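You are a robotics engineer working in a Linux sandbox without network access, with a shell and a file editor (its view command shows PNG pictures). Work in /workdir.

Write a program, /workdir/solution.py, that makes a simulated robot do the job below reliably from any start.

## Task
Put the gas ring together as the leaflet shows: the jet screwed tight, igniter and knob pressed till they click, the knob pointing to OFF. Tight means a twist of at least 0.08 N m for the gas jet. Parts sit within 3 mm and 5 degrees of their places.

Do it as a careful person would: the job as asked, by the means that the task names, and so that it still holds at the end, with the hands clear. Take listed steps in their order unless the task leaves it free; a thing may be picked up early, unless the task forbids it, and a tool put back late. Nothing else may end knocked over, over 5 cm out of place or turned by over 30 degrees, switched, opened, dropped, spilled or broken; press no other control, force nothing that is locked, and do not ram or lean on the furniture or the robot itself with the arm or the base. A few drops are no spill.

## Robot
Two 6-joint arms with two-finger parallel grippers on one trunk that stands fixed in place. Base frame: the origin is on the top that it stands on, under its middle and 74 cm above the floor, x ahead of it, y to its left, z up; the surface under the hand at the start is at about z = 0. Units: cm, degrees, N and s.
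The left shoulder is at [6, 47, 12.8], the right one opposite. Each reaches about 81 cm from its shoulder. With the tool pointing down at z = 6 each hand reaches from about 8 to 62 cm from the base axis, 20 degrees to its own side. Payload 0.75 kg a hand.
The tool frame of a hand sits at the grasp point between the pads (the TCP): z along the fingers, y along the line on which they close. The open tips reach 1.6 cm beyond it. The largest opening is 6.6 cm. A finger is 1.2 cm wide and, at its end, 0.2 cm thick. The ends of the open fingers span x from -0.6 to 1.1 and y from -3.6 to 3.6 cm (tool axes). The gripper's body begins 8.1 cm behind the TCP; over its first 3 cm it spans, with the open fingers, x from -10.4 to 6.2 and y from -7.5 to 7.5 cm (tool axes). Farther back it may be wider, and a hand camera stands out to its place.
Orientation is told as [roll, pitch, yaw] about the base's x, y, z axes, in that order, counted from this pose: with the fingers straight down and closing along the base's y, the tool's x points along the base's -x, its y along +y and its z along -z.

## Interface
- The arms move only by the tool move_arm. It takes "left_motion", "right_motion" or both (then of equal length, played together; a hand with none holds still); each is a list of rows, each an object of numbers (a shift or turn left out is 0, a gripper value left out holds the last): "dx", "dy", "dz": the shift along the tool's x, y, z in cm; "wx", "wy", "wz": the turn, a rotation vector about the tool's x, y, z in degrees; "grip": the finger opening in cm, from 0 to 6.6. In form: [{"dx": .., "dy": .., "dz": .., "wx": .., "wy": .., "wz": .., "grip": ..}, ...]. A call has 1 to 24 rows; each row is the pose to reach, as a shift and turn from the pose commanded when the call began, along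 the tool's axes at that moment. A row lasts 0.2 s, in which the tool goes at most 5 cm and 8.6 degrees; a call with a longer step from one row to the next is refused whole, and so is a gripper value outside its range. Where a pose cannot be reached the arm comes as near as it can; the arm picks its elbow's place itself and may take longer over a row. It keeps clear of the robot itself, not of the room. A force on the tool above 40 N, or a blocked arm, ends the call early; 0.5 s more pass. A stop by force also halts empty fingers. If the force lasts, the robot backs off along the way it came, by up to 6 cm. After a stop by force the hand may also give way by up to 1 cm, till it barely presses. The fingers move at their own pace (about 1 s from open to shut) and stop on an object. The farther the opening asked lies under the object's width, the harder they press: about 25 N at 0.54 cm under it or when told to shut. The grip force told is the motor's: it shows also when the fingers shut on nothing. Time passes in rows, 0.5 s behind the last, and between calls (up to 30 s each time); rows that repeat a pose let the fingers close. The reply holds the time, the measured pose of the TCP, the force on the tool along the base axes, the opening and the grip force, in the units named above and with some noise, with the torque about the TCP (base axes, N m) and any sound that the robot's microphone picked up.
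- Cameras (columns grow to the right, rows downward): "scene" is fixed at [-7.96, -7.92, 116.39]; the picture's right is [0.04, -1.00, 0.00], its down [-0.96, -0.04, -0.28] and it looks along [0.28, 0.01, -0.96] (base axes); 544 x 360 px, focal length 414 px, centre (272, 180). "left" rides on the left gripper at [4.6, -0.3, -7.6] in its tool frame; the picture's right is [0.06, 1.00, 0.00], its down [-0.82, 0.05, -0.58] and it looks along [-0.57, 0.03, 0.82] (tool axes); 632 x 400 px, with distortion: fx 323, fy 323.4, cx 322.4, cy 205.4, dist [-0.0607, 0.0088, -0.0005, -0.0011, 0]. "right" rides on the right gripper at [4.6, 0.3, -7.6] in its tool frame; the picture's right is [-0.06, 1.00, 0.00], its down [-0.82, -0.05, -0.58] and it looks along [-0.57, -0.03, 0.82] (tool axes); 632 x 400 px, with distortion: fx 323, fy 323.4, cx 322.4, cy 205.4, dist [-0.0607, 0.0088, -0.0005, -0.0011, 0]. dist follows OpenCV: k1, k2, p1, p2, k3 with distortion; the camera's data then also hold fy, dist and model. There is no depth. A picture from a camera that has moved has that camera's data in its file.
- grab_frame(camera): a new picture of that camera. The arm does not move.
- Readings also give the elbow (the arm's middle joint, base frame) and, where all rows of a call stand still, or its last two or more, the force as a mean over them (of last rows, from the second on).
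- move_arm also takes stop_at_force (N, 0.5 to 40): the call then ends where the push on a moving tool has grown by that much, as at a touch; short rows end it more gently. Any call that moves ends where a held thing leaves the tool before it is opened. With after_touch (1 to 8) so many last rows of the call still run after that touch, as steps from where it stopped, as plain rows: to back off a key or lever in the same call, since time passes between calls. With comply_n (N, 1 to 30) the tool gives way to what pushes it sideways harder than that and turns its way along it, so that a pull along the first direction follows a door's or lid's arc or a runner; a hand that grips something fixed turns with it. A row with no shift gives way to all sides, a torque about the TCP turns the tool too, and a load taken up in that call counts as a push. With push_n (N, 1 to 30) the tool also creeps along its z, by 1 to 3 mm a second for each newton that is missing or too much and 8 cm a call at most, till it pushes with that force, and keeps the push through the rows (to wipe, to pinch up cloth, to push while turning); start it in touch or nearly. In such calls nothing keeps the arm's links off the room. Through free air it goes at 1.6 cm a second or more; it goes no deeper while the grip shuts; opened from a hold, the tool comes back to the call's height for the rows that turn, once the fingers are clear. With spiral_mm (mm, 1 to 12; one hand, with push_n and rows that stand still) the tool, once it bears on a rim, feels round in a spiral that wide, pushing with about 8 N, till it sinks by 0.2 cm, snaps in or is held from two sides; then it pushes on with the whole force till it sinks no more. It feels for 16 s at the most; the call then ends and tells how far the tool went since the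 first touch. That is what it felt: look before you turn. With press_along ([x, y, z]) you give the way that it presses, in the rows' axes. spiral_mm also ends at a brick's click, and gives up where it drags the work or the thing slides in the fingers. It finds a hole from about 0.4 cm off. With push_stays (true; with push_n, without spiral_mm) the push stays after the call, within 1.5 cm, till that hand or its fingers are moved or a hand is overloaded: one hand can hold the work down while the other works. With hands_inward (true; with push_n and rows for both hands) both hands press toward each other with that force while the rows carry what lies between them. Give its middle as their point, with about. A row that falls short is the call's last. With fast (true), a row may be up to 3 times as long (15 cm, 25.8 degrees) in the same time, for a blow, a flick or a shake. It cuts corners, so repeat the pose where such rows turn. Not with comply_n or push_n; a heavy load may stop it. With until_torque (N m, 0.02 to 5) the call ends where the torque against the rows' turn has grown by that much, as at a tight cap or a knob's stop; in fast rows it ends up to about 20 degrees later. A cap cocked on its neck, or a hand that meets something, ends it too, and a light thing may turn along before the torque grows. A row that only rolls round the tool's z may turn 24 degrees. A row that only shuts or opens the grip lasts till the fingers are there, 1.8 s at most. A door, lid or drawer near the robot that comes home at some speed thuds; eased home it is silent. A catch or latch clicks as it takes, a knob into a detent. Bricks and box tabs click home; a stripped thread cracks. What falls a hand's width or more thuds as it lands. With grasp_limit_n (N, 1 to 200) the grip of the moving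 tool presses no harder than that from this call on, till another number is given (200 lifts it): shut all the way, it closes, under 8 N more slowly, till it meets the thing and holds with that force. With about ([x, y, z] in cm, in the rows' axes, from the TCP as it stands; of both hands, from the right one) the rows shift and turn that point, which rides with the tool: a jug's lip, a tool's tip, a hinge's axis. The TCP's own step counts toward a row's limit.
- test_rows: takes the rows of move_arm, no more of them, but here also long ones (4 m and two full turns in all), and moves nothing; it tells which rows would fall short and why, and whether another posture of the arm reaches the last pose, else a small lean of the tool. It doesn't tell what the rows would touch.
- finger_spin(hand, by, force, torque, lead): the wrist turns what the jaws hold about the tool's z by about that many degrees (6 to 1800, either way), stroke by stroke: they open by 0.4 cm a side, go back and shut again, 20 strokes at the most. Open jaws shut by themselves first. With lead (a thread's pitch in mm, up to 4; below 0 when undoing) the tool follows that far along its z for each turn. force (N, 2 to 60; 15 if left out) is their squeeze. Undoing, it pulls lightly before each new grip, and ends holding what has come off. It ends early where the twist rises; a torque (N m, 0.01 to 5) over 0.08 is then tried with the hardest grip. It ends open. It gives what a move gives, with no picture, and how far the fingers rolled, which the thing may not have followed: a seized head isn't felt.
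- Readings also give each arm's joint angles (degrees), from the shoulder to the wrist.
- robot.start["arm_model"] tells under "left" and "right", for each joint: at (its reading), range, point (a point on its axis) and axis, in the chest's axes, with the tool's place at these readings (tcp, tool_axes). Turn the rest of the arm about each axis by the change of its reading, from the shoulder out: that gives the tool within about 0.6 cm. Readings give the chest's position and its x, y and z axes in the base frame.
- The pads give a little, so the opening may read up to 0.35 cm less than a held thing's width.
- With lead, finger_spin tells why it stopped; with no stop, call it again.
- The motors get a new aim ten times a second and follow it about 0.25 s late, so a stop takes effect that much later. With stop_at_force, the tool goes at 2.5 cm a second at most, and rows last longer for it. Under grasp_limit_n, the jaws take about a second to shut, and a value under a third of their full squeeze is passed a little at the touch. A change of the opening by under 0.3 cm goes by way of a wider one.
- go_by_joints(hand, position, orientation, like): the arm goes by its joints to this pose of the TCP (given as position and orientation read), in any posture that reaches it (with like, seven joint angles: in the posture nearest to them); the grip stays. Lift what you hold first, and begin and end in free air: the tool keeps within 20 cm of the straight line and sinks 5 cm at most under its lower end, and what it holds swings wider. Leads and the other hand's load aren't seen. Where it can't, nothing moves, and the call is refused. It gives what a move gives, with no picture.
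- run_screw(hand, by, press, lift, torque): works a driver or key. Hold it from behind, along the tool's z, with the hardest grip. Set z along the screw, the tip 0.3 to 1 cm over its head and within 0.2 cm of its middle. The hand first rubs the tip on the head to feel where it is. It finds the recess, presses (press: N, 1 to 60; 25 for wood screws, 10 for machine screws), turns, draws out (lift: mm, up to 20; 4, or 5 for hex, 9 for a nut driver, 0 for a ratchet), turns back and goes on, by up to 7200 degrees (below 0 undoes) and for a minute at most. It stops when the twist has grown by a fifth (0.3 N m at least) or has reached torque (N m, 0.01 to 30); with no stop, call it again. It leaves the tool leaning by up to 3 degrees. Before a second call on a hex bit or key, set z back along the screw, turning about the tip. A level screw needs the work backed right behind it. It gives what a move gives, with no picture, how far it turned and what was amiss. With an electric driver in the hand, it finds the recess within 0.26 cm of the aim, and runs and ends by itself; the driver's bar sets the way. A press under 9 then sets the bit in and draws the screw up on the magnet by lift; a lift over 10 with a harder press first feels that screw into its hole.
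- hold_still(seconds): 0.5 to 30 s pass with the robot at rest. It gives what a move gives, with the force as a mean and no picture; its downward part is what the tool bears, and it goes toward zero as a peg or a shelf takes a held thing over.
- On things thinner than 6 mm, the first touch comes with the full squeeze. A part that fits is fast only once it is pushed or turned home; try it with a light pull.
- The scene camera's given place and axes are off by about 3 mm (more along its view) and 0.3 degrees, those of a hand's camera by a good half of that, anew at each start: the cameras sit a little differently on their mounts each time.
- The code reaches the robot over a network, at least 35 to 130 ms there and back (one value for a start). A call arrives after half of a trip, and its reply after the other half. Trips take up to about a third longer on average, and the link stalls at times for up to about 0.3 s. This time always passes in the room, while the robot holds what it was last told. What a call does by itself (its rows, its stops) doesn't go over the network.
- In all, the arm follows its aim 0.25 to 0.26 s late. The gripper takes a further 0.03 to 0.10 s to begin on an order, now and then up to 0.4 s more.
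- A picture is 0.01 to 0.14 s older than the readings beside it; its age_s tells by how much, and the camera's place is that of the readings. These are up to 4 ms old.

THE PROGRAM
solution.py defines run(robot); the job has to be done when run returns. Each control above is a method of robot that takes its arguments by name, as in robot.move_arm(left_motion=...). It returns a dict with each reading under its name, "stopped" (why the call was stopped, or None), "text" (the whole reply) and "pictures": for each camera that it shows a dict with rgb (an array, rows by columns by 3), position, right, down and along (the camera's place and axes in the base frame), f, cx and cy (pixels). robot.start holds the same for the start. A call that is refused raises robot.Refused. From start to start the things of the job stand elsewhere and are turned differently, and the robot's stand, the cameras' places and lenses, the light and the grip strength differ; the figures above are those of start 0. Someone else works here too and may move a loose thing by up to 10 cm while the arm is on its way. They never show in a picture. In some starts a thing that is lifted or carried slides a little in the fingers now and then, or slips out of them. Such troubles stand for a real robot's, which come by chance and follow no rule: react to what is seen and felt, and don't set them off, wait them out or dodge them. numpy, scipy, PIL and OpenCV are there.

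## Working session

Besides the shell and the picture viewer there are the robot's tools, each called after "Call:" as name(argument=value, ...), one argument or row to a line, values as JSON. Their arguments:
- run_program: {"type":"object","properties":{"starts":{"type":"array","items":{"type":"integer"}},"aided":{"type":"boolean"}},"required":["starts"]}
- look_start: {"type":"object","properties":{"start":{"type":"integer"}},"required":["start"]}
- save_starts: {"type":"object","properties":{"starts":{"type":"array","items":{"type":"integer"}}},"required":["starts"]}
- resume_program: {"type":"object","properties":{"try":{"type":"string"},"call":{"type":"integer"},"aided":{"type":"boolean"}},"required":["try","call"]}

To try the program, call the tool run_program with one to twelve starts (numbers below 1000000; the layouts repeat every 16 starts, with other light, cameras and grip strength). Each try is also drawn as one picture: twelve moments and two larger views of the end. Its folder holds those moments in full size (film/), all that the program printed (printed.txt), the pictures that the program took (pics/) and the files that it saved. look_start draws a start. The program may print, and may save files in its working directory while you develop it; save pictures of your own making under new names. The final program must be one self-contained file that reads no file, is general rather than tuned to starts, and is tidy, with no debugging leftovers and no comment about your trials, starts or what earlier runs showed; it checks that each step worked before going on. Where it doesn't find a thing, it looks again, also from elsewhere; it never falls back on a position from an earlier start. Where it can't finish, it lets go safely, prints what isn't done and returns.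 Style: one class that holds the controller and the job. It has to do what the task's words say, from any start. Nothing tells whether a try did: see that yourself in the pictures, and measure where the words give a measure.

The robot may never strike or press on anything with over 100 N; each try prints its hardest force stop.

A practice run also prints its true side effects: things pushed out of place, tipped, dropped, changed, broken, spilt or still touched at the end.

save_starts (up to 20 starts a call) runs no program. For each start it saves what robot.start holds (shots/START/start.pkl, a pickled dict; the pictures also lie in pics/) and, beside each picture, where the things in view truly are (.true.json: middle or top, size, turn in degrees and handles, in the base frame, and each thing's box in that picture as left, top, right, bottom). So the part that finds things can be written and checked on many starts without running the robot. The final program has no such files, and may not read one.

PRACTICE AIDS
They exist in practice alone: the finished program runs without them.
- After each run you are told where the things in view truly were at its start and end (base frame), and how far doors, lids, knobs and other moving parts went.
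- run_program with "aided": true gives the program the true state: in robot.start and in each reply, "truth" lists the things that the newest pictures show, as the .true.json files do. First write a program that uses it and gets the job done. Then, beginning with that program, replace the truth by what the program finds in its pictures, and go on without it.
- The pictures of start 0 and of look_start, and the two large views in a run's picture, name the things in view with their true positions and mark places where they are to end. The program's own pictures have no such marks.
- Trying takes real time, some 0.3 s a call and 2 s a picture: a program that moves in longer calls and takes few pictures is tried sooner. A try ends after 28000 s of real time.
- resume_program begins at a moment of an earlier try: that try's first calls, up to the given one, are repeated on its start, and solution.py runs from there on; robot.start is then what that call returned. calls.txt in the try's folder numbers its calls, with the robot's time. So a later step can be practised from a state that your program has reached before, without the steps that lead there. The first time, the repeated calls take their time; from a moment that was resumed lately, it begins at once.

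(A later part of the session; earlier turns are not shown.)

```bash
cd /workdir; cat src/f_plan.py src/g_see.py
```

```text
    # ------------------------------------------------------------ planning

    def furniture(self):
        """What stands on the table for good: the robot's own posts, the base, and the leaflet behind it."""
        posts = [(MAST + PEDESTALS, np.eye(4))]
        return posts if self.base is None else posts + [(LEAFLET, self.base @ LEAFLET_ON_BASE), (BASE, self.base)]

    def parts(self, without=None):
        return [(PARTS[name].solids, T) for name, T in self.places.items() if name != without]

    def surfaces(self, without=None):
        """What a part can lie on."""
        boards = [(BOARD + HOLDER if T[1, 3] > self.base[1, 3] else BOARD, T) for T in self.boards]
        return [(TABLE, np.eye(4))] + ([] if self.base is None else [(BASE, self.base)]) + boards + self.parts(without)

    def ground(self, name, point):
        return relief(self.surfaces(name), point, 1.45 * PARTS[name].radius + 2)

    def rested(self, name, point):
        """The pose of the part if it stands under point."""
        return resting(name, np.eye(3), point, self.ground(name, point))

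    def obstacles(self, without=None):
        return self.surfaces(without) + [(WALL, pose((0, self.wall, 0)))] + self.furniture()[:2]

    def carried(self, hand, width=None):
        """Spheres for the fingers and for what they hold."""
        spheres, load = finger_spheres(self.width(hand) if width is None else width), self.load[hand]
        return np.vstack([spheres, moved(load.in_tool, PARTS[load.name].spheres)]) if load else spheres

    def gap(self, hand, postures, carried, obstacles, mind_other_arm=False):
        spheres = np.vstack([arm_spheres(hand, q, carried) for q in postures])
        least = clearance(spheres, obstacles)
        if mind_other_arm:
            other = OTHER[hand]
            theirs = arm_spheres(other, self.joints(other), finger_spheres(self.width(other))[::6])
            least = min(least, (cdist(spheres[:, :3], theirs[:, :3]) - spheres[:, 3:] - theirs[:, 3]).min() - 1.5)
        return least

    def route(self, hand, goal, width=None):
        """Joint angles to pass on the way to the posture goal, or None. Where it can, the way leads above all loose parts."""
        start, carried, obstacles = self.joints(hand), self.carried(hand, width), self.obstacles()
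        ends = [self.gap(hand, [q], carried, obstacles, True) for q in (start, goal)]

        def lowest(q):
            spheres = arm_spheres(hand, q, carried)
            return (spheres[:, 2] - spheres[:, 3]).min()

        def free(a, b, floor):
            count = int(np.abs((b - a) * (1.1, 1.1, 0.8, 0.4, 0.4, 0.2)).max() / 1.2) + 2
            wanted = min([1.2] + [end - 0.15 for end, q in zip(ends, (start, goal)) if q is a or q is b])
            postures = np.linspace(a, b, count)
            return (all(lowest(q) > floor for q in postures[::3])
                    and all(self.gap(hand, postures[first::4], carried, obstacles, True) > wanted for first in (2, 0, 1, 3) if first < count))

        def raised(q, height, inward=0.0):
            T = forward(hand, q)
            outward = unit((T[:3, 3] - shoulder(hand)) * (1, 1, 0))
            for lean in range(0, 41, 5):
                turn = (lean if q[2] < 90 else -lean) * np.cross(outward, EZ)
                lifted = joints_for(hand, nudged(T, np.r_[height * EZ - inward * outward, turn]))
                if joint_strain(lifted) < max(2, joint_strain(q)):
                    return lifted
            return q

        def options():
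            yield []
            lifts = [max(CRUISE - lowest(q), 0) for q in (start, goal)]
            for more in ((0, 0), (3, 3), (7, 3), (3, 7), (7, 7), (12, 12)):
                first, last = (raised(q, lift + extra) for q, lift, extra in zip((start, goal), lifts, more))
                yield [first, last]
                yield [first, raised((first + last) / 2, 2, 8), last]
            chance = np.random.default_rng(1)
            for _ in range(80):
                first, last = (raised(q, chance.uniform(1, 12), chance.uniform(-2, 6)) for q in (start, goal))
                between = [first + (last - first) * share + chance.normal(0, (6, 0, 0, 0, 8, 25))
                           for share in np.sort(chance.uniform(0.1, 0.9, chance.integers(1, 3)))]
                yield [first, *(raised(q, chance.uniform(0, 10), chance.uniform(-6, 18)) for q in between), last]

        for floor in (CRUISE - 1.2, -np.inf):
            for via in options():
                stops = [start, *via, goal]
                floors = [-np.inf, *[floor] * (len(via) - 1), -np.inf] if via else [floor]
                if all(joint_strain(q) < np.inf for q in via) and all(free(*leg) for leg in zip(stops, stops[1:], floors)):
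                    return stops[1:]
        return None

    def travel(self, hand, goal, grip=None):
        """Takes the tool through free air to the pose goal."""
        q, self.busy = joints_for(hand, goal), hand
        self.park(OTHER[hand])
        if not self.command_known[hand]:
            self.relax(hand)
        path = None if q is None else self.route(hand, q, grip)
        if path is None:
            raise Trouble("no free way for the %s arm" % hand)
        if not self.follow(hand, path, grip):
            raise Trouble("the %s arm was stopped on its way" % hand)

    def park(self, hand, place=PARKED):
        """Takes the arm aside. True if it had to move."""
        goal = pose(np.multiply(place, (1, SIDE[hand], 1)), TOOL_DOWN)
        if np.linalg.norm(self.tool(hand)[:3, 3] - goal[:3, 3]) < 3:
            return False
        if not self.command_known[hand]:
            self.relax(hand)
        path = self.route(hand, joints_for(hand, goal))
        return path is not None and self.follow(hand, path)

    def stroke_cost(self, hand, T, rise, width, obstacles):
        """What it costs to come down by rise to the tool pose T with that opening; infinite where that cannot be done."""
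        postures = [joints_for(hand, shifted(T, share * rise)) for share in (0, 0.3, 1)]
        strain = max(joint_strain(q) for q in postures)
        if strain == np.inf:
            return strain
        body = min(self.gap(hand, postures, np.zeros((0, 4)), obstacles), *(own_room(hand, q - self.offsets[hand], width) for q in postures))
        if body < 0.25:
            return np.inf
        fingers = clearance(np.vstack([moved(shifted(T, share * rise), finger_spheres(width)) for share in (0, 0.15, 0.3, 0.6)]), obstacles)
        return strain + 1.2 * ramp(0.8 - fingers, 0, 0.8) ** 2 + 2 * ramp(1.2 - body, 0, 1) ** 2 if fingers > -0.1 else np.inf

    @staticmethod
    def way_up(T):
        """The steepest way along which open fingers at T slide off what lies between them."""
        return unit(EZ - T[2, 1] * T[:3, 1])

    def plan_move(self, name, start, goals, holds=None, limit=14.0, first=False):
        """The best (or the first) hand, grasp and goal to take a part from the pose start to one of the poses goals, or None."""
        part, obstacles, options = PARTS[name], self.obstacles(name), []
        upright_goal = tilt_of(goals[0]) < 5
        for number, grip in enumerate(holds or part.holds):
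            tools = start @ grip.tools
            for index in np.flatnonzero((tools[:, 2, 2] < -0.45) & (np.abs(tools[:, 2, 1]) < 0.45)):
                T, (yaw, tilt) = tools[index], grip.angles[index]
                for hand in HANDS:
                    cost = grip.cost + (max(np.degrees(np.arccos(min(-T[2, 2], 1))), abs(tilt) * upright_goal) / 25) ** 2 + 8 * T[2, 1] ** 2
                    cost += sum(1.5 for other, way in self.missed if other == hand and abs(way @ T[:3, 1]) > 0.85)
                    if cost < limit and np.linalg.norm(T[:3, 3] - shoulder(hand)) < 80:
                        options.append(Record(cost=cost, strain=joint_strain(joints_for(hand, T)), hand=hand, hold=grip, tilt=tilt,
                                              tool=grip.tools[index], kind=(hand, number, tilt, 0 if part.round else yaw)))
        best, endings = None, {}
        for option in sorted(options, key=lambda option: option.cost + option.strain):
            if option.cost + option.strain >= limit or first and best:
                break
            if endings.get(option.kind, True):
                T = start @ option.tool
                option.cost += self.stroke_cost(option.hand, T, HOVER * self.way_up(T), option.hold.opening, obstacles)
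                if option.cost < limit and option.kind not in endings:
                    endings[option.kind] = self.plan_ending(option.hand, name, option.tool, option.hold, goals)
                ending = endings.get(option.kind)
                if ending and option.cost + ending.cost < limit:
                    best, limit = option, option.cost + ending.cost
                    best.cost, best.goal = limit, ending.goal
        return best

    def plan_ending(self, hand, name, tool, grip, goals):
        """The best goal and turn to set down a part that is held with the tool at that pose in its frame, or None."""
        part, obstacles, best = PARTS[name], self.obstacles(name), None
        options = [(goal, goal @ turned(EZ, turn)) for goal in goals for turn in part.turns]
        options = [(joint_strain(joints_for(hand, T @ tool)), goal, T) for goal, T in options
                   if (T @ tool)[2, 2] < -0.3 and abs((T @ tool)[2, 1]) < 0.3]
        for strain, goal, T in sorted(options, key=lambda option: option[0]):
            if strain >= (best.cost if best else np.inf):
                break
            cost = self.stroke_cost(hand, T @ tool, (part.entry + 2.5) * EZ, min(grip.width + 1.0, WIDE), obstacles)
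            if cost < (best.cost if best else np.inf):
                best = Record(cost=cost, goal=goal, pose=T)
        return best

    def spare_places(self, name):
        """Level, free spots for a part on the base's deck and on the table, the nearest to the knob's spindle first."""
        part, others = PARTS[name], self.parts(name) + self.furniture()[:2]
        points = [apply(self.base, (-12.2, y, 0)) for y in (4.7, -4.7) if part.radius < 3.5]
        points += sorted(self.table_cells()[::3], key=lambda point: np.linalg.norm(point - apply(self.base, (SPINDLE_X, 0, 0))))
        ring = part.skin[:, :2] * (1 + 0.5 / part.radius) @ np.eye(2, 3)
        for point in points:
            heights = relief(self.surfaces(name), point, 1.45 * part.radius + 1)(point + ring)
            T = pose((point[0], point[1], heights.max()), self.base[:3, :3])
            if np.ptp(heights) < 0.6 * (heights.min() > 5) + 0.1 and clearance(moved(T, part.spheres), others) > 1.4:
                yield shifted(T, -np.ptp(heights) * EZ)

    def plan_detour(self, name, start, seat):
        """A move to a spare place from which the part can go on. A part that cannot be set upright at once is set down
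        askew, so that it tips upright, or else on its side, turned another way."""
        part, spots = PARTS[name], list(itertools.islice(self.spare_places(name), 40))
        spots = [spot for n, spot in enumerate(spots) if all(np.linalg.norm(spot[:3, 3] - other[:3, 3]) > 5 for other in spots[:n:2])]
        holds = part.holds + DETOUR_HOLDS.get(name, [])
        for tilt in DETOURS.get(name, (0,)) if tilt_of(start) > 45 else (0,):
            best, turns = None, [turned(EZ, turn) @ turned(EY, tilt) for turn in (range(0, 360, 30) if tilt or not part.round else (0,))]
            for spot in spots[:8]:
                goals = [spot @ shifted(T, -apply(T, part.skin)[:, 2].min() * EZ - apply(T, part.middle) * (1, 1, 0)) for T in turns]
                if tilt > 45 or not part.round:
                    goals = [goal for goal in goals if self.plan_move(name, goal, [seat], limit=7.5 if tilt else 4.5, first=True)]
                elif not self.plan_move(name, spot, [seat], limit=4.5, first=True):
                    continue
                best = goals and self.plan_move(name, start, goals, holds, best.cost - 0.5 if best else 9.0) or best
                if best and best.cost < 4:
                    break
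            if best:
                return best
        return None

    # ------------------------------------------------------------ measuring

    def hiders(self, view, without=None):
        """What may stand between this camera and the thing named without."""
        back = inverse(view.T)
        things = [(PARTS[name].solids, back @ T) for name, T in self.places.items() if name != without]
        things += [] if without is None else [(BASE, back @ self.base)]
        things = [(solids, T) for solids, T in things if T[2, 3] > 0 and np.hypot(*T[:2, 3]) < 1.5 * T[2, 3] + 15]
        load = self.load.get(view.hand)
        if load and load.name != without:
            things.append((PARTS[load.name].solids, inverse(self.mount[view.hand]) @ load.in_tool))
        return things

    def refine(self, name, T, views, spread, reaches=(8, 5, 3, 2, 2), axes=np.eye(3), pivot=None):
        """Fits a part's pose to pictures. spread: how far it may be off along and about axes.
        The pose holds for the last picture; the others may be out by the calibration's error."""
        part = PARTS[name]
        middle = pose(part.middle if pivot is None else pivot)
        start, back = T @ middle, inverse(middle)

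        def place(x):
            return nudged(start, np.r_[axes @ x[:3], axes @ x[3:6]]) @ back

        def in_view(number):
            camera, slack = inverse(views[number].T), slice(6 + 3 * number, 9 + 3 * number)
            return lambda x: camera @ shifted(place(x), x[slack] if number < len(views) - 1 else 0)

        spread = np.r_[spread, np.full(3 * len(views) - 3, 0.15)]
        guess = np.concatenate([np.zeros(6), *(difference(self.slid_to_fit(name, T, view, 0.45)[1], T)[:3] for view in views[:-1])])
        sights = [(view, part.solids, in_view(n), self.hiders(view, name)) for n, view in enumerate(views)]
        x, covariance, matches = fit_edges(sights, guess, lambda x: x / spread, reaches, 4.0 if part.radius > 5 else 2.5)
        return Record(T=place(x), step=x[:6], error=np.sqrt(np.diag(covariance))[:6], matches=matches, share=matches[-1].share,
                      quality=float(np.mean([match.quality for match in matches])))

    def slid_to_fit(self, name, T, view, distance):
        """The pose, up to that far from T at the same height, where the part's outline fits the picture best."""
        part, seen = PARTS[name], inverse(view.T) @ T
        radius = distance * view.lens[0, 0] / np.linalg.norm(seen[:3, 3])
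        score, found = search_shift(view, part.solids, seen, radius, max(2.0, radius / 20), self.hiders(view, name), 4.0 + part.radius / 2)
        middle = apply(T, part.middle)
        pixel = to_pixels(view, apply(found, [part.middle]))
        return score, shifted(T, on_level(view, pixel, middle[2])[0] - middle)

    def measure_load(self, hand, view):
        """Where the held part sits between the fingers. It can slide in them, and pitch about the line between their tips."""
        load, best = self.load[hand], Record(merit=0.0)
        tips, down = np.array([load.hold.pad[0], 0, 1.3]), unit(-view.tool[2, :3] * (1, 0, 1))
        axis = load.in_tool[:3, 2]
        level = wrap(heading(-down[[2, 0]]) - heading(axis[[2, 0]]))
        changes = [(0, 0, 0), *[(level, 0, 0)] * (3 < abs(level) < 25), (0, 0.35, 0), (0, 0.7, 0), (-8, 0, 0), (8, 0, 0), (0, 1.05, 0),
                   *((0, drop, aside) for drop in (0, 0.5) for aside in (-0.45, 0.45)), (-16, 0, 0), (16, 0, 0), (0, -0.4, 0)]
        for number, (pitch, drop, aside) in enumerate(changes):
            start = pose(tips + drop * down + aside * np.cross(EY, down)) @ turned(EY, pitch) @ pose(-tips) @ load.in_tool
            fit = self.refine(load.name, view.tool @ start, [view], (0.2, 0.08, 0.15, 1.2, 2.5, 2), (10, 7, 5, 3, 2, 2),
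                              view.tool[:3, :3], apply(inverse(start), tips))
            fit.merit = fit.quality - (0.1 if abs(pitch) > 3 and pitch != level else 0.05 if number else 0)
            best = max(best, fit, key=lambda fit: fit.merit)
            if best.merit > 0.48:
                break
        if best.merit < 0.2:
            raise Trouble("the %s does not show between the fingers" % load.name)
        load.in_tool = inverse(view.tool) @ best.T
        return best

    def measure_base(self, view):
        """The base's pose as this picture shows it, or None. The base's known place follows, with the parts on it."""
        camera, hiders = inverse(view.T), self.hiders(view)
        on_base = {name: inverse(self.base) @ T for name, T in self.places.items() if self.over_base(T)}
        for radius in (0, 30, 70):
            start = self.base
            if radius:
                found = search_shift(view, BASE, camera @ start, radius, radius / 15, hiders, 10)[1]
                middle = apply(start, (0, 0, DECK))
                start = shifted(start, on_level(view, to_pixels(view, apply(found, [(0, 0, DECK)])), DECK)[0] - middle)
            sights = [(view, BASE, lambda x: camera @ nudged(start, x), hiders)]
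            sights += [(view, PARTS[name].solids, lambda x, T=on_base[name]: camera @ nudged(start, x) @ T, self.hiders(view, name))
                       for name in self.fitted if name in on_base]
            x, _, matches = fit_edges(sights, np.zeros(6), lambda x: x / (0.3, 0.3, 0.15, 0.3, 0.3, 0.6 + radius / 20), (10, 6, 4, 2, 2))
            if matches[0].share > 0.55 and matches[0].count > 30:
                seen = nudged(start, x)
                self.move_base(on_table((*apply(seen, (0, 0, DECK))[:2], heading(seen[:2, 0]))))
                return seen
        return None

    def move_base(self, T):
        for name, place in self.places.items():
            if self.over_base(place):
                self.places[name] = T @ inverse(self.base) @ place
        self.base = T

    def over_base(self, T):
        x, y, z = apply(inverse(self.base), T[:3, 3])
        return z > 3.5 and cv2.pointPolygonTest(np.array(BASE_OUTLINE, np.float32), (float(x), float(y)), False) > 0

    def inspect(self, name, views):
        """Measures how a part lies on the base, against the base in the same picture."""
        on_base = inverse(self.base) @ self.places[name]
        seen = self.measure_base(views[-1])
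        if seen is None:
            raise Trouble("the base does not show")
        fits = [self.refine(name, T, views, (0.25, 0.25, 0.25, 3, 3, 5))
                for T in (seen @ on_base, self.slid_to_fit(name, seen @ on_base, views[-1], 0.7)[1])]
        fit = max(fits, key=lambda fit: fit.quality)
        if fit.quality < 0.4:
            raise Trouble("the %s does not show where it was put" % name)
        self.places[name] = self.base @ inverse(seen) @ fit.T
```

```bash
cd /workdir; cat src/g_survey.py src/d_world.py
```

```text
    # ------------------------------------------------------------ finding the base

    def scene_view(self):
        """A picture of the fixed camera, with the arms masked."""
        view = self.grab("scene")
        for hand in HANDS:
            blank(view, view.free, arm_spheres(hand, self.joints(hand), finger_spheres(self.width(hand))))
        return view

    @staticmethod
    def base_in_scene(view):
        """The base's pose as the fixed camera shows it, or None: a white deck on a coloured table, then its edges."""
        light, yellow, red = tones(cv2.GaussianBlur(view.rgb, (0, 0), 1.0))
        table = project(view, [(x, y, 0) for x in range(5, 55, 2) for y in range(-55, 56, 2)])
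        table = table[sample(view.free, table) > 0.99]
        brightest = np.argsort(sample(light, table))[-len(table) // 16:]
        white = [np.median(sample(tone, table[brightest])) for tone in (light, yellow, red)]
        whiteness = ramp(light - white[0], -0.9, -0.4) * ramp(np.hypot(yellow - white[1], red - white[2]), 0.2, 0.08)
        whiteness = ((whiteness - 0.5) * view.free).astype(np.float32)
        deck = [(x, y, DECK) for x in np.arange(-14.5, 10, 2) for y in np.arange(-10.5, 11, 3)]
        shell = np.array(upright(BASE_OUTLINE, 0, DECK))
        guesses = []
        for x, y, yaw in itertools.product(range(20, 54, 2), range(-24, 25, 2), range(-30, 31, 10)):
            T = on_table((x, y, yaw))
            hull = cv2.convexHull(project(view, apply(T, shell)).astype(np.float32))[:, 0]
            around = hull.mean(0) + 1.22 * (np.linspace(hull, np.roll(hull, 1, 0), 6) - hull.mean(0))
            guesses.append((sample(whiteness, project(view, apply(T, deck))).mean()
                            - 0.7 * sample(whiteness, around).mean(), T))
        camera, tried = inverse(view.T), []
        for _, T in sorted(guesses, key=lambda guess: -guess[0])[:600]:
            if any(np.linalg.norm(difference(T, other) / (3, 3, 1, 1, 1, 12)) < 1 for other in tried):
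                continue
            tried.append(T)
            x, _, (match,) = fit_edges([(view, BASE, lambda x: camera @ T @ on_table(x), ())], np.zeros(3),
                                       lambda x: x / (3, 3, 8), (8, 6, 4, 3, 2), 2.5)
            if match.share > 0.62 and match.count > 70:
                return T @ on_table(x)
        return None

    def find_base(self):
        """Takes the arms aside and finds the base; if they hide it there, they move and it is looked for again."""
        for aside in (PARKED, (30, 44, 34), (46, 46, 16)):
            for hand in HANDS:
                self.park(hand, aside)
            self.base = self.base_in_scene(self.scene_view())
            if self.base is not None:
                return
        raise Trouble("the base was not found")

    def viewpoint(self, hand, target, distance, yaw, tilt, row=-0.15):
        """The tool's pose from which the camera shows target that far away, above the fingers."""
        camera = pose(axes=rotation(yaw * EZ) @ rotation(tilt * EY) @ TOOL_DOWN) @ self.mount[hand]
        return shifted(camera @ inverse(self.mount[hand]), target - apply(camera, distance * unit((0, row, 1))))

    def easy(self, hand, T, obstacles, strain=1.6):
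        q = joints_for(hand, T)
        return joint_strain(q) < strain and min(self.gap(hand, [q], self.carried(hand, WIDE), obstacles), own_room(hand, q, WIDE)) > 1.3

    def calibrate(self):
        """Finds each camera's place on its hand and the offsets of the joints, from pictures of the base."""
        both = []
        for hand in HANDS:
            views, sightings = [], []
            for yaw, tilt, distance in ((0, 10, 26), (-50, 0, 22), (-100, 15, 24), (45, 20, 22), (-25, -10, 27), (-75, 25, 28), (20, 0, 30)):
                poses = (self.viewpoint(hand, apply(self.base, (-5, aside * SIDE[hand], DECK)), distance, yaw * SIDE[hand], tilt)
                         for aside in range(0, 14, 2))
                T = next((T for T in poses if self.easy(hand, T, self.obstacles())), None)
                if T is None:
                    continue
                self.travel(hand, T, 3.5 if len(views) == 1 else WIDE)
                views.append(self.look(hand))
                if len(views) >= 4:
                    self.calibrate_mount(hand, views)
                    sightings = [found for found in (self.see_base(self.place_view(view)) for view in views) if found]
                if len(sightings) >= 4:
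                    break
            if len(sightings) < 3:
                raise Trouble("the %s camera does not make out the base" % hand)
            both += sightings
            self.park(hand)
        self.solve_offsets(both)

    # ------------------------------------------------------------ looking for parts

    def sweep(self, cells, wanted, reach=44):
        """Yields pictures that show the cells (points), the most wanted ones first, until next to none is left unseen."""
        wanted = np.array(wanted, float)
        total = wanted.sum()
        while wanted.sum() > 0.004 * total:
            options, obstacles, now = [], self.obstacles(), {hand: self.joints(hand) for hand in HANDS}
            for target in cells[self.chance.choice(len(cells), 500, p=wanted / wanted.sum())]:
                hand = HANDS[int(target[1] < self.chance.normal(0, 8))]
                T = self.viewpoint(hand, target, self.chance.uniform(0.65, 0.85) * reach, self.chance.uniform(-180, 180),
                                   self.chance.uniform(-40, 5), self.chance.uniform(-0.4, -0.1))
                q = joints_for(hand, T)
                if joint_strain(q) < 1.6 and T[0, 3] > 8 and abs(T[1, 3]) < 55:
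                    options.append(Record(hand=hand, T=T, shown=self.shown(hand, T, cells, reach),
                                          effort=100 + np.abs(q - now[hand]).max() + 30 * (hand != self.busy)))

            def worth(option):
                return wanted @ option.shown / option.effort

            options = list(itertools.islice((o for o in sorted(options, key=worth, reverse=True) if self.easy(o.hand, o.T, obstacles)), 8))
            for option in options:
                option.shown &= self.unhidden(apply(option.T, self.mount[option.hand][:3, 3]), cells)
            best = max(options, key=worth, default=None)
            if best is None or wanted @ best.shown < 0.002 * total:
                return
            wanted[best.shown] = 0
            self.travel(best.hand, best.T, WIDE)
            yield self.look(best.hand)

    def shown(self, hand, T, cells, reach):
        """Which cells the camera has well in its picture with the tool at T."""
        lens = Record(**{**vars(self.lenses[hand]), "T": T @ self.mount[hand]})
        ray = cells - lens.T[:3, 3]
        distance = np.linalg.norm(ray, axis=1)
        return (sample(lens.free, project(lens, cells)) > 0.99) & (distance < reach) & (ray[:, 2] < -0.6 * distance)

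    def unhidden(self, eye, cells):
        return first_hit(self.furniture(), eye, unit(cells - eye)) > np.linalg.norm(cells - eye, axis=1) - 0.5

    def table_mask(self, view, things):
        """Where the picture shows neither these things nor the robot."""
        height, width = view.free.shape
        rays = camera_rays(view, np.mgrid[0:height:4, 0:width:4][::-1].reshape(2, -1).T + 1.5) @ view.T[:3, :3].T
        clear = np.isinf(first_hit(things, view.T[:3, 3], rays)).reshape(-(-height // 4), -1).astype(np.float32)
        mask = view.free * cv2.resize(cv2.erode(clear, np.ones((3, 3), np.uint8)), (width, height), interpolation=cv2.INTER_NEAREST)
        for hand in HANDS:
            spheres = arm_spheres(hand, view.postures[hand], finger_spheres(WIDE)[::3])
            blank(view, mask, spheres[:9] if hand == view.hand else spheres)
        return mask

    def in_reach(self, point):
        return 2 < point[0] < 62 and point[1] < self.wall and min(np.linalg.norm(point - shoulder(hand)) for hand in HANDS) < 62

    def table_cells(self):
        """Points all over the free table that the arms can reach."""
        cells = np.array([(x, y, 0.8) for x in np.arange(4, 62, 2.5) for y in np.arange(-65, 66, 2.5)])
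        keep = np.array([self.in_reach(cell) for cell in cells])
        for solids, T in self.furniture():
            keep &= np.min([distance_to(solid, apply(inverse(T), cells)) for solid in solids], 0) > 0.5
        return cells[keep]

    def recognise(self, name, views, point, turn, distance=2.0):
        """Tries the ways in which the part can rest near point. Returns the fit that the pictures bear out best."""
        view, fits, ground = views[-1], [], self.ground(name, point)
        for tilt in RESTS[name]:
            turns = range(0, 360, 20) if tilt % 180 or name == KNOB else (turn,)
            found = [self.slid_to_fit(name, T, view, distance) for each in turns
                     for T in rests_about(name, rotation(each * EZ) @ rotation(tilt * EY), point, ground)]
            found = sorted(found, key=lambda guess: -guess[0])[:7 if name == BODY else 4]
            spread = (0.5, 0.5, 0.25, *[8 if tilt % 180 else 4] * 2, 12)
            found = [self.refine(name, T, [view], spread, (7, 5, 3, 2)) for score, T in found if score > 0.15]
            for fit in sorted(found, key=lambda fit: -fit.quality)[:2]:
                for each in marked_turns(name, fit.T, view) if name in MARKS else (0,):
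                    fits.append(self.refine(name, fit.T @ turned(EZ, each), views, spread, (5, 4, 3, 2, 2)))
                    fits[-1].quality *= 0.9 if tilt else 1.0
        return max(fits, key=lambda fit: fit.quality, default=Record(quality=0.0))

    def pick_out(self, name, views, refuted=()):
        """The part's likeliest pose in these pictures, apart from the things already known and from refuted points."""
        searches = [(self.furniture() + self.parts(name), BOARD_TOP / 2)]
        spots = [spot for view in views for things, level in searches for spot in spot_part(name, view, self.table_mask(view, things), level)]
        spots = [spot for spot in spots if self.in_reach(spot.point) and all(np.linalg.norm((spot.point - point)[:2]) > 1.5 for point in refuted)]
        best = Record(T=None, belief=0.0)
        for spot in sorted(spots, key=lambda spot: -spot.score)[:6]:
            if spot.score > max(best.belief, 0.4):
                fit = self.recognise(name, [spot.view], spot.point, spot.turn)
                if fit.quality * spot.score > best.belief:
                    best = Record(T=fit.T, belief=fit.quality * spot.score)
        return best

    def survey(self):
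        """Looks over the whole table for the boards, the wall and the parts, the most striking ones first."""
        cells = self.table_cells()
        views = list(self.sweep(cells, np.ones(len(cells))))
        for view in views:
            view.table = self.table_mask(view, self.furniture())
        self.boards = spot_boards(blueness(views, BOARD_TOP))
        self.wall = wood_ends(blueness(views, 0))
        for name in (SUPPORT, BOWL, CROWN, COVER, BODY, KNOB, JET, IGNITER):
            found = self.pick_out(name, views)
            if found.belief > 0.25:
                self.places[name] = found.T

    def close_views(self, name, point):
        """Two pictures of what lies at point, from near by and from different sides."""
        obstacles, things, options = self.obstacles(), self.furniture() + self.parts(name), []
        for hand, yaw, tilt, farther in itertools.product(HANDS, range(-180, 180, 30), range(-45, 31, 15), (0, 4, 9)):
            T = self.viewpoint(hand, point, 13 + 1.2 * PARTS[name].radius + farther, yaw, tilt)
            q, eye = joints_for(hand, T), apply(T, self.mount[hand][:3, 3])
            way = unit(eye - point)
            if joint_strain(q) < 2.5 and way[2] > 0.55:
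                options.append(Record(hand=hand, T=T, q=q, eye=eye, way=way,
                                      cost=joint_strain(q) + 0.25 * farther + 6 * (way[2] - 0.85) ** 2))
        around = point + np.array([(0, 0, 0), *(0.9 * PARTS[name].radius * rotation(a * EZ)[0] for a in range(0, 360, 60))])
        views, taken = [], []
        for _ in range(2):
            def cost(option):
                return (option.cost + np.abs(option.q - self.joints(option.hand)).max() / 120 + (0.4 + 2 * len(taken)) * (option.hand != self.busy))

            def suits(option):
                hidden = first_hit(things, option.eye, unit(around - option.eye)) < np.linalg.norm(around - option.eye, axis=1) - 1.0
                return hidden.sum() < 2 and self.easy(option.hand, option.T, obstacles, 2.5)

            fresh = [option for option in options if all(angle_between(option.way, other.way) > 30 for other in taken)]
            best = next((option for option in sorted(fresh, key=cost) if suits(option)), None)
            if best:
                self.travel(best.hand, best.T, WIDE)
                views.append(self.look(best.hand))
                taken.append(best)
        return views

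    def search(self, name, around, refuted):
        """Looks over the table for the part, beginning around that point. Returns its likeliest pose, or None."""
        cells, best = self.table_cells(), Record(T=None, belief=0.12)
        near = np.zeros(len(cells)) if around is None else np.linalg.norm((cells - around)[:, :2], axis=1) < 13
        for wanted in (near, np.ones(len(cells))):
            for view in self.sweep(cells, wanted, 34 if wanted is near else 38) if wanted.any() else ():
                best = max(best, self.pick_out(name, [view], refuted), key=lambda found: found.belief)
                if best.belief > 0.36:
                    break
            if best.belief > 0.25:
                break
        return best.T

    def examine(self, name, guess, views):
        """The part's pose near guess, as close pictures show it, or None."""
        part = PARTS[name]
        fit = self.refine(name, self.slid_to_fit(name, guess, views[-1], 1.2)[1], views, (0.5, 0.5, 0.3, 5, 5, 10))
        if not self.over_base(guess) or fit.quality < 0.6:
            fresh = self.recognise(name, views, apply(guess, part.middle), heading(guess[:2, 0]))
            fit = max(fit, fresh, key=lambda fit: fit.quality)
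        return fit.T if fit.quality > 0.45 else None

    def locate(self, name):
        """Finds the part and measures its pose from near by."""
        guess, refuted = self.places.get(name), []
        around = None if guess is None else apply(guess, PARTS[name].middle)
        for _ in range(7):
            if guess is None:
                guess = self.search(name, around, refuted)
            if guess is None:
                refuted = []
                continue
            point = apply(guess, PARTS[name].middle)
            self.places[name] = guess
            views = self.close_views(name, point)
            T = self.examine(name, guess, views) if views else None
            if T is not None:
                self.places[name] = T
                if self.over_base(T):
                    self.inspect(name, views)
                return
            refuted.append(point)
            found = self.pick_out(name, views, refuted)
            guess = found.T if found.belief > 0.25 else None
        raise Trouble("the %s was not found" % name)


# ---------------------------------------------------------------- room and clearance

ROOMY = 1.5


def distance_to(solid, points):
    """Distance of points from a solid; below zero inside."""
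    if solid.faces is not None:
        return (points @ solid.faces[0].T - solid.faces[1]).max(1)
    local = points - solid.at
    p = np.c_[np.hypot(local[:, 0], local[:, 1]), local[:, 2]][:, None] - solid.profile
    side = np.roll(solid.profile, -1, 0) - solid.profile
    along = np.clip(np.sum(p * side, 2) / np.sum(side * side, 1), 0, 1)
    distance = np.linalg.norm(p - along[..., None] * side, axis=2).min(1)
    crossed = ((p[..., 1] > 0) != (p[..., 1] > side[:, 1])) & (p[..., 0] < p[..., 1] * side[:, 0] / (side[:, 1] + 1e-12))
    return np.where(crossed.sum(1) % 2, -distance, distance)


def clearance(spheres, obstacles):
    """Least gap (ROOMY at most) between spheres (x, y, z, radius) and obstacles (solids, pose)."""
    least, reach = ROOMY, spheres[:, 3:] + ROOMY
    for solids, T in obstacles:
        local = (spheres[:, :3] - T[:3, 3]) @ T[:3, :3]
        low, high = np.array([s.low for s in solids]), np.array([s.high for s in solids])
        near = np.flatnonzero(np.all((local + reach > low.min(0)) & (local - reach < high.max(0)), 1))
        if len(near):
            touches = np.all(((local + reach)[near, None] > low) & ((local - reach)[near, None] < high), 2)
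            for number in np.flatnonzero(touches.any(0)):
                some = near[touches[:, number]]
                least = min(least, (distance_to(solids[number], local[some]) - spheres[some, 3]).min())
    return least


def moved(T, spheres):
    return np.c_[apply(T, spheres[:, :3]), spheres[:, 3]]


HAND_BODY = np.array([(x, y, -9.8, 2.7) for x in (-1.7, 1.7) for y in (-6, -3, 0, 3, 6)]
                     + [(5.3, y, -8.3, 2.0) for y in (-0.6, 0.6)] + [(-9, y, -12.2, 3.6) for y in (-1, 1)]
                     + [(-5, 0, -12.5, 2.8), (0, 0, -14, 4.0), (0, 0, -19.5, 4.3)])
FINGER = np.array([(x0 + (x1 - x0) * u, y0 + (y1 - y0) * v, z, radius)
                   for z, x0, x1, y0, y1, radius in ((1.55, -0.15, 0.85, 0.05, 0.15, 0.05), (1.0, -0.35, 0.95, 0.05, 0.4, 0.05),
                                                     (0.3, -0.6, 1.1, 0.1, 0.7, 0.05), (-0.6, -0.9, 1.25, 0.2, 1.1, 0.1),
                                                     (-1.7, -1.3, 1.45, 0.3, 1.6, 0.2), (-2.9, -1.7, 1.7, 0.5, 2.1, 0.3),
                                                     (-4.2, -2.2, 2.3, 0.7, 2.5, 0.5), (-5.6, -2.6, 2.7, 1.0, 2.3, 0.9))
                   for u in (0, 0.5, 1) for v in (0, 1)])


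def finger_spheres(width):
    one = FINGER + (0, width / 2, 0, 0)
    return np.vstack([one, one * (1, -1, 1, 1)])


def arm_spheres(hand, q, carried):
    """Spheres that fill the arm and its hand; carried are further ones that ride on the tool."""
    upper, fore, _, _, tool = arm_frames(hand, q)
    links = [(*apply(upper, (x, 0, z)), 4.6) for x, z in ((0, 12), (0, 18), (0, 24), (0, 29.5), (6, 30))]
    links += [(*apply(fore, (0, 0, z)), 4.3) for z in (6, 12, 18, 24)]
    return np.vstack([links, moved(tool, np.vstack([HAND_BODY, carried]))])


def blank(view, mask, spheres):
    """Clears the mask where the picture shows these spheres."""
    spheres = moved(inverse(view.T), spheres)
    for pixel, (x, y, depth, radius) in zip(to_pixels(view, spheres[:, :3]), spheres):
        if depth > radius:
            size = view.lens[0, 0] * (radius + 0.5) * np.linalg.norm((x, y, depth)) / depth ** 2
            cv2.circle(mask, tuple(map(int, pixel)), int(size), 0, -1)


def joint_strain(q):
    """How awkward a posture is: 0 for an easy one, infinite for one that the arm cannot hold."""
    if q is None:
        return np.inf
    room = np.minimum(q - JOINT_LOW, JOINT_HIGH - q)
    if room.min() < 3 or q[2] < 26 or q[4] < 14 or abs(q[3]) > 110:
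        return np.inf
    return float(np.sum(ramp(12 - room, 0, 9) ** 2) + 2 * ramp(50 - q[2], 0, 24) ** 2 + ramp(40 - q[4], 0, 26) ** 2
                 + 0.3 * (q[3] / 60) ** 2 + 0.15 * (q[5] / 120) ** 2)


TABLE = [block("wood", upright(rectangle(-60, 140, -140, 140), -30, 0))]
BOARD_TOP = 1.0
BOARD_HALF = np.array([15.0, 12.5])
BOARD = [prism("blue", rectangle(-BOARD_HALF[0], BOARD_HALF[0], -BOARD_HALF[1], BOARD_HALF[1]), 0, BOARD_TOP)]
HOLDER = [lathe("blue", [(0.35, BOARD_TOP), (1.05, BOARD_TOP), (1.05, 2.0), (0.35, 2.0)], (-9.3, 0))]
LEAFLET = [block("paper", [(x, y, z) for x, z in ((-9.65, 0), (9.65, 0), (0, 26.5)) for y in (-25, 25)])]
LEAFLET_ON_BASE = pose((24.2, 0, 0))
WALL = [block("wall", upright(rectangle(-100, 150, 0, 40), 0, 120))]
MAST = [lathe("robot", [(0, 0), (6, 0), (6, 12), (5, 16), (5, 70), (0, 70)])]
PEDESTALS = [lathe("robot", [(0, 0), (10.5, 0), (10.5, 7), (6.5, 12), (5.5, 17), (0, 17)], shoulder(hand)[:2]) for hand in HANDS]
KEEP_OUT = [lathe("robot", [(0, -2), (11.5, -2), (11.5, 9.4), (0, 9.4)], shoulder(hand)[:2]) for hand in HANDS]


def own_room(hand, q, width):
    """How far the hand is from the space round the pedestals into which the robot will not move it."""
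    half = np.array([(0.3, width / 2, 1.2, 0.1), (2.0, width / 2 + 1.9, -4.8, 0.4), (-1.6, width / 2 + 1.6, -4.6, 0.7), (-0.4, 1.5, -12.8, 5.1)])
    return clearance(moved(forward(hand, q), np.vstack([half, half * (1, -1, 1, 1)])), [(KEEP_OUT, np.eye(4))])
```

```bash
cd /workdir; cat src/d_vision.py src/d_xfind.py; cat solution.py; cat rv.py
```

```text
# ---------------------------------------------------------------- matching edges


def tones(rgb):
    """Log brightness, yellowness and redness."""
    r, g, b = np.moveaxis(np.log(rgb + 6), -1, 0)
    return (r + g + b) / 3, g - b, r - g


def ramp(value, low, high):
    return np.clip((value - low) / (high - low), 0, 1)


def edge_profiles(view, uv, edges, reach):
    """Strength of a fitting edge at whole-pixel steps (-reach .. reach) along the normal of each edge point."""
    steps = np.arange(-reach - 2, reach + 3.0)
    line = uv[:, None] + edges.normals[:, None] * steps[:, None]
    across = 0.8 * edges.normals[:, None, ::-1] * [1, -1]
    rgb = (sample(view.rgb, line - across) + sample(view.rgb, line) + sample(view.rgb, line + across)) / 3
    free = sample(view.free, line) > 0.99
    strength = np.linalg.norm(rgb[:, 3:-1] - rgb[:, 1:-3], axis=2)
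    light, yellow, red = (tone[:, :-4] - tone[:, 4:] for tone in tones(rgb))
    gate = np.ones_like(strength)
    for colour, change in (("black", -2.5 * light), ("brass", 3 * yellow), ("red", 3 * red)):
        sign = ((edges.behind == colour).astype(float) - (edges.ahead == colour))[:, None]
        gate = np.where(sign != 0, ramp(sign * change, 0.1, 0.7), gate)
    level = rgb.mean((1, 2))[:, None] + 40
    return strength, gate * (free[:, :-4] & free[:, 4:]) * np.tanh(3 * strength / level)


def find_edges(view, uv, edges, reach):
    """For each edge point the offset of the best edge along its normal, and how clear that edge is (0 to 1)."""
    strength, score = edge_profiles(view, uv, edges, reach + 1)
    before, here, after = strength[:, :-2], strength[:, 1:-1], strength[:, 2:]
    steps = np.arange(-reach, reach + 1.0)
    score = score[:, 1:-1] * ((here >= before) & (here > after))
    best = np.argmax(score * np.exp(-0.7 * (steps / reach) ** 2), 1)
    rows = np.arange(len(uv))
    a, b, c = before[rows, best], here[rows, best], after[rows, best]
    return steps[best] + np.clip(0.5 * (a - c) / np.minimum(a - 2 * b + c, -1e-6), -0.5, 0.5), score[rows, best]


def trust(edges):
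    """Outlines between two colours count fully, creases within one colour little."""
    return np.where(edges.behind != edges.ahead, 1.0, np.where(edges.open, 0.35, 0.15))


def fit_edges(sights, start, prior, reaches=(8, 5, 3, 2), spacing=4.0):
    """Fits parameters to the pictures. Each sight is (view, solids, parameters -> pose in the camera, hiders);
    prior(parameters) gives further residuals in standard deviations.
    Returns the parameters, their covariance, and for each sight the share and count of its outline that is matched."""
    x = np.array(start, float)
    for reach in reaches:
        found = []
        for view, solids, place, hiders in sights:
            edges = visible_edges(solids, view, place(x), spacing, hiders)
            uv = to_pixels(view, apply(place(x), edges.points))
            offset, score = find_edges(view, uv, edges, reach)
            found.append(Record(view=view, place=place, edges=edges, score=score, aim=uv + offset[:, None] * edges.normals))

        def misses(p):
            return [np.sum((to_pixels(f.view, apply(f.place(p), f.edges.points)) - f.aim) * f.edges.normals, 1) for f in found]

        weight = np.concatenate([f.score * trust(f.edges) for f in found]) / EDGE_NOISE ** 2
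        for scale in (0.5 * reach, 0.3 * reach, 0.22 * reach):
            now, extra = np.concatenate(misses(x)), prior(x)
            slope = np.array([np.r_[np.concatenate(misses(x + d)) - now, prior(x + d) - extra] for d in 1e-3 * np.eye(len(x))]).T / 1e-3
            w = np.r_[weight * (2.0 / reach) / (1 + (now / scale) ** 2) ** 2, np.ones(len(extra))]
            information = slope.T @ (slope * w[:, None]) + 1e-6 * np.eye(len(x))
            x = x - np.linalg.solve(information, slope.T @ (w * np.r_[now, extra]))
    shares = []
    for f, miss in zip(found, misses(x)):
        outline = trust(f.edges) == 1
        matched = outline & (np.abs(miss) < 1.0) & (f.score > 0.12)
        weight = trust(f.edges)
        quality = weight @ (np.exp(-miss ** 2) * ramp(f.score, 0.05, 0.35)) / (weight.sum() + 4)
        shares.append(Record(share=matched.sum() / max(outline.sum(), 1), count=int(matched.sum()), quality=quality))
    return x, np.linalg.inv(information), shares


EDGE_NOISE = 0.8


def tone_slopes(view, blur):
    if blur not in view.slopes:
        tone = np.dstack(tones(cv2.GaussianBlur(view.rgb, (0, 0), blur))).astype(np.float32)
        clear = cv2.erode(view.free, np.ones((2 * int(1.5 * blur + 1) + 1,) * 2, np.uint8))[..., None]
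        view.slopes[blur] = [cv2.Sobel(tone, cv2.CV_32F, *way, scale=blur / 3.2) * clear for way in ((1, 0), (0, 1))]
    return view.slopes[blur]


def search_shift(view, solids, in_camera, radius, step=2.0, hiders=(), spacing=7.0):
    """Slides a thing's outline over the picture. Returns its score (0 to 1) and its pose at the best place."""
    edges = visible_edges(solids, view, in_camera, spacing, hiders)
    use = trust(edges) > 0.2
    if use.sum() < 6:
        return 0.0, in_camera
    grid = np.arange(-int(radius / step), int(radius / step) + 1) * step
    shifts = np.array([(u, v) for u in grid for v in grid if np.hypot(u, v) <= radius + 1e-6])
    where = to_pixels(view, apply(in_camera, edges.points[use]))[:, None] + shifts
    along_u, along_v = (sample(slope, where) for slope in tone_slopes(view, 0.6 * step))
    normals = edges.normals[use]
    rise = along_u * normals[:, 0, None, None] + along_v * normals[:, 1, None, None]
    response = np.sqrt(rise ** 2 @ np.array([1.0, 6.0, 6.0]))
    for colour, change in (("black", 0.6 * rise[..., 0]), ("brass", -0.8 * rise[..., 1]), ("red", -rise[..., 2])):
        sign = ((edges.behind[use] == colour).astype(float) - (edges.ahead[use] == colour))[:, None]
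        response = np.where(sign != 0, np.maximum(sign * change, 0), response)
    weight = trust(edges)[use]
    scores = weight @ np.tanh(3.5 * response) / weight.sum()
    best = int(np.argmax(scores))
    middle = np.median(where[:, len(shifts) // 2], 0)
    a, b = camera_rays(view, [middle, middle + shifts[best]])
    return float(scores[best]), pose(axes=swing(a, b)) @ in_camera


# ---------------------------------------------------------------- spotting things on the table

GRID = 0.25
PLAN = np.stack(np.meshgrid(np.arange(0, 68, GRID), np.arange(-72, 82, GRID), indexing="ij"), -1)


def from_above(view, mask, z):
    """The picture laid onto the level z of PLAN, and where that holds."""
    points = np.dstack([PLAN, np.full(PLAN.shape[:2], z)])
    pixels, ray = project(view, points), points - view.T[:3, 3]
    distance = np.linalg.norm(ray, axis=2)
    rgb = cv2.GaussianBlur(view.rgb, (0, 0), float(np.clip(0.08 * view.lens[0, 0] / abs(ray[0, 0, 2]), 0.5, 3)))
    return sample(rgb, pixels), (sample(mask, pixels) > 0.99) & (distance < 56) & (ray[..., 2] < -0.45 * distance)


def likeness(view, rgb, colour):
    """A measure that is greater on things of that colour than on the table or on a board."""
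    light, yellow, red = np.array(tones(rgb)) - view.grey[:, None, None]
    return {"black": -2.5 * light, "brass": 5 * (yellow - 0.7 * red), "white": 2.5 * light - 4 * np.hypot(yellow, red),
            "steel": 0.6 * light - 6 * np.hypot(yellow, red), "blue": -4 * (yellow + red)}[colour]


def blueness(views, z):
    """The level z of PLAN, from 1 on a board to -1 on wood; 0 where it is grey or no picture shows it."""
    total, count = np.zeros((2, *PLAN.shape[:2]), np.float32)
    for view in views:
        rgb, valid = from_above(view, view.table, z)
        total += valid * np.clip(likeness(view, rgb, "blue"), -1, 1)
        count += valid
    return total / np.maximum(count, 1)


def spot_boards(blue):
    """Poses of the board-sized blue rectangles."""
    blue, boards, middle = blue.copy(), [], np.array(blue.shape[::-1]) / 2
    while True:
        found = []
        for turn in range(-90, 90, 2):
            warp = cv2.getRotationMatrix2D(middle, -turn, 1)
            warp[:, 2] += 350 - middle
            mean = cv2.blur(cv2.warpAffine(blue, warp, (700, 700)), tuple(int(size) for size in 2 * BOARD_HALF[::-1] / GRID))
            _, score, _, pixel = cv2.minMaxLoc(mean)
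            found.append((score, *(PLAN[0, 0] + GRID * (cv2.invertAffineTransform(warp) @ (*pixel, 1))[::-1]), turn))
        score, *place = max(found)
        if score < 0.25:
            return boards
        boards.append(on_table(place))
        blue[np.all(np.abs((PLAN - place[:2]) @ boards[-1][:2, :2]) < BOARD_HALF + 1, 2)] = -1


def wood_ends(blue):
    """The y at which the table ends on the left, as far as the pictures show it."""
    far = blue[PLAN[:, 0, 0] > 20][:, PLAN[0, :, 1] > 50]
    evidence = np.sum(far < -0.6, 0) - 2 * np.sum((np.abs(far) < 0.4) & (far != 0), 0)
    return 50 + GRID * float(np.argmax(np.cumsum(evidence)))


def contrast_peaks(measure, valid, pairs, count=3):
    """Places on PLAN where the measure is greater at the first than at the second point of the pairs, as (score, x, y)."""
    rows, columns = (np.flatnonzero(valid.any(axis)) for axis in (1, 0))
    if not len(rows):
        return []
    box = slice(rows[0], rows[-1] + 1), slice(columns[0], columns[-1] + 1)
    steps = np.round(np.asarray(pairs) / GRID).astype(int)
    margin, (height, width) = np.abs(steps).max(), valid[box].shape
    padded = np.pad(np.where(valid, measure, np.nan)[box].astype(np.float32), margin, constant_values=np.nan)
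    total, seen = np.zeros((2, height, width), np.float32)
    for pair in steps + margin:
        inner, outer = (padded[i:i + height, j:j + width] for i, j in pair)
        step = np.tanh(inner - outer)
        total += np.nan_to_num(step)
        seen += ~np.isnan(step)
    score = cv2.GaussianBlur(total / np.maximum(seen, 0.75 * len(pairs)), (0, 0), 0.8)
    i, j = np.nonzero((score > 0.3) & (score == cv2.dilate(score, np.ones((9, 9), np.uint8))))
    return sorted(zip(score[i, j], *PLAN[box][i, j].T), reverse=True)[:count]


def ring_pairs(inner, outer, count=12):
    return [(inner * way, outer * way) for way in (rotation(a * EZ)[:2, 0] for a in np.arange(count) * 360 / count)]


def frame_pairs(turn):
    return [(apply(turned(EZ, turn + quarter), [(FOOT, y, 0), (FOOT + out, y, 0)])[:, :2])
            for quarter in (0, 90, 180, 270) for y, out in ((-6, -1.3), (-3, 1.3), (3, -1.3), (6, 1.3))]


# How each part shows from above: its colour, the height of what shows, and for each turn pairs of points on and beside it.
SIGNS = {"gas jet": ("brass", 0.8, {0: ring_pairs(0.4, 1.7)}),
         "drip bowl": ("black", 1.2, {0: ring_pairs(6.3, 8.8, 16)}),
         "igniter": ("white", 1.2, {0: ring_pairs(0.1, 1.3)}),
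         "burner body": ("steel", 2.4, {0: ring_pairs(1.8, 4.4)}),
         "flame crown": ("brass", 0.9, {0: ring_pairs(2.7, 4.1) + ring_pairs(2.7, 1.2, 6)}),
         "burner cover": ("black", 1.0, {0: ring_pairs(2.1, 4.1)}),
         "pan support": ("black", 2.2, {turn: frame_pairs(turn) for turn in range(0, 90, 5)}),
         "control knob": ("black", 0.8, {0: ring_pairs(1.1, 3.0)})}


def spot_part(name, view, mask, level=BOARD_TOP / 2):
    """Places where the part may lie on that level, the likeliest first."""
    colour, height, patterns = SIGNS[name]
    rgb, valid = from_above(view, mask, level + height)
    measure, spots = likeness(view, rgb, colour), []
    for score, x, y, turn in sorted(((*peak, turn) for turn, pairs in patterns.items()
                                     for peak in contrast_peaks(measure, valid, pairs)), reverse=True):
        if all(np.hypot(*(spot.point[:2] - (x, y))) > 1.5 for spot in spots):
            spots.append(Record(score=float(score), point=np.array([x, y, level + height]), turn=turn, view=view))
    return spots[:3]


def relief(things, point, reach):
    """A function that gives the height of these things under points up to reach from point."""
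    steps, eye = np.linspace(-reach, reach, 100), np.array([point[0], point[1], 1e3])
    rays = unit(np.stack([*np.meshgrid(steps, steps, indexing="ij"), np.full((100, 100), -1e3)], -1).reshape(-1, 3))
    near = [(solids, T) for solids, T in things if clearance(np.array([(*point[:2], 2, 1.5 * reach + 4)]), [(solids, T)]) < 0]
    heights = (1e3 + rays[:, 2] * first_hit(near, eye, rays)).reshape(100, 100)
    return lambda points: heights[tuple(np.clip((points[:, :2] - eye[:2]) * 49.5 / reach + 50, 0, 99).astype(int).T)]


def resting(name, axes, point, ground):
    """The pose in which a part with these axes comes to rest over point. Where its middle overhangs an edge, it leans."""
    part = PARTS[name]

    def dropped(lean):
        T = pose((*point[:2], 0), rotation(lean) @ axes) @ pose(-part.middle)
        points = apply(T, part.skin)
        rise = ground(points) - points[:, 2]
        return rise.max(), shifted(T, rise.max() * EZ), points[rise > rise.max() - 0.1].mean(0)

    overhang = np.cross(EZ, point - dropped(0 * EZ)[2])
    leans = range(0, 29 if np.linalg.norm(overhang) > 0.25 * part.radius and np.ptp(ground(apply(dropped(0 * EZ)[1], part.skin))) > 0.2 else 1)
    return min((dropped(lean * unit(overhang)) for lean in leans), key=lambda option: option[0])[1]


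def rests_about(name, axes, point, ground):
    """The different ways in which a part with these axes can rest near point."""
    poses = []
    for shift in ((0, 0, 0), (0.7, 0, 0), (-0.7, 0, 0), (0, 0.7, 0), (0, -0.7, 0)):
        T = resting(name, axes, point + shift, ground)
        if all(np.linalg.norm(difference(T, other)[2:] / (0.3, 6, 6, 6)) > 1 for other in poses):
            poses.append(T)
    return poses


def marked_turns(name, T, view):
    """The two turns about the part's axis at which its mark stands out most."""
    turns = np.arange(0, 360, 4.0)
    bright, dark = (np.array([sample(view.rgb, project(view, apply(T @ turned(EZ, turn), points))).mean() for turn in turns])
                    for points in MARKS[name])
    contrast = cv2.GaussianBlur(np.tile(np.log((bright + 20) / (dark + 20)), 3), (0, 0), 1.0)[len(turns):-len(turns), 0]
    first = turns[np.argmax(contrast)]
    return first, turns[np.argmax(contrast - 9 * (np.abs(wrap(turns - first)) < 40))]


def tilt_of(T):
    return angle_between(T[:3, 2], EZ)
import sys; sys.path.insert(0,'/workdir')
from exp import *
def run(robot):
    s=X(robot); s.restore('026_start2/state_120.pkl'); s.ncall=115; h='left'; s.lose_command(h); s.fitted=[]
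    def say(m):
        T=s.tool(h); s.log(m,'q6 %.1f'%s.joints(h)[5],'lag %.2f'%rotation_vector(inverse(s.read_pose(h))@s.command[h])[2],'pad',f2(apply(T,(0,0,1.05))-s.seat(JET)[:3,3]),s.st(h),'Tq',s.reply[h+'_wrist_torque'][2],s.rel(JET)[16:],f2(s.truth['gas ring base']['centre'][:2]))
    def roll(by,step=23,**o):
        n=int(np.ceil(abs(by)/step)); c=s.command[h]; return s.play(h,[c@turned(EZ,by*(i+1)/n) for i in range(n)],**o)
    s.relax(h); say('start'); sg=-SIDE[h]; stops=0
    try:
        for stroke in range(9):
            roll(-144-sg*s.joints(h)[5]); 
            s.set_grip(h,0); say('shut')
            ok=roll(288,12,until_torque=.08); say('  turned %s'%ok)
            s.set_grip(h,2.6); say('open')
            if not ok:
                s.relax(h); roll(-30); roll(3); s.set_grip(h,0); say('shut')
                for k in range(10): roll(1.5); say('    slow')
                s.set_grip(h,2.6); say('open'); stops+=1
                if stops==3: break
    finally: s.save()
from dev import *
from t17 import Fake
from ds import tpose,tbase
_D={}
def data(run):
    if run not in _D: _D[run]=pickle.load(open(glob.glob(f'/workdir/runs/{run}/data.pkl')[0],'rb'))
    return _D[run]
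def at(run,call):
    """controller and view as they were at that call"""
    d=data(run); p=next(v for v in d['views'] if v['call']==call); s=GasRingFitter(Fake(0)); s.mount=d['mount']; s.offsets=d['offsets']
    v=unpack(p); st=pickle.loads(v.state); s.base=st['base']; s.places=st['places']; s.fitted=st['fitted']; s.boards=st['boards']
    s.load={h:l and Record(name=l[0],in_tool=l[1],hold=Record(pad=l[2],width=l[3])) for h,l in st['load'].items()}
    s.joints=lambda h: v.postures[h]
    return s,v
def things(s,v):
    out=[(BASE,s.base)]+[(PARTS[k].solids,T) for k,T in s.places.items() if s.over_base(T)]
    l=s.load[v.hand]
    return out+([(PARTS[l.name].solids,v.tool@l.in_tool)] if l else [])
def raw(v,gamma=.7): return (255*(v.rgb[...,::-1]/255)**gamma).astype(np.uint8)
def sheet(ims,out,cols=2):
    while len(ims)%cols: ims.append(np.zeros_like(ims[0]))
    cv2.imwrite(out,np.vstack([np.hstack(ims[i:i+cols]) for i in range(0,len(ims),cols)]))
```

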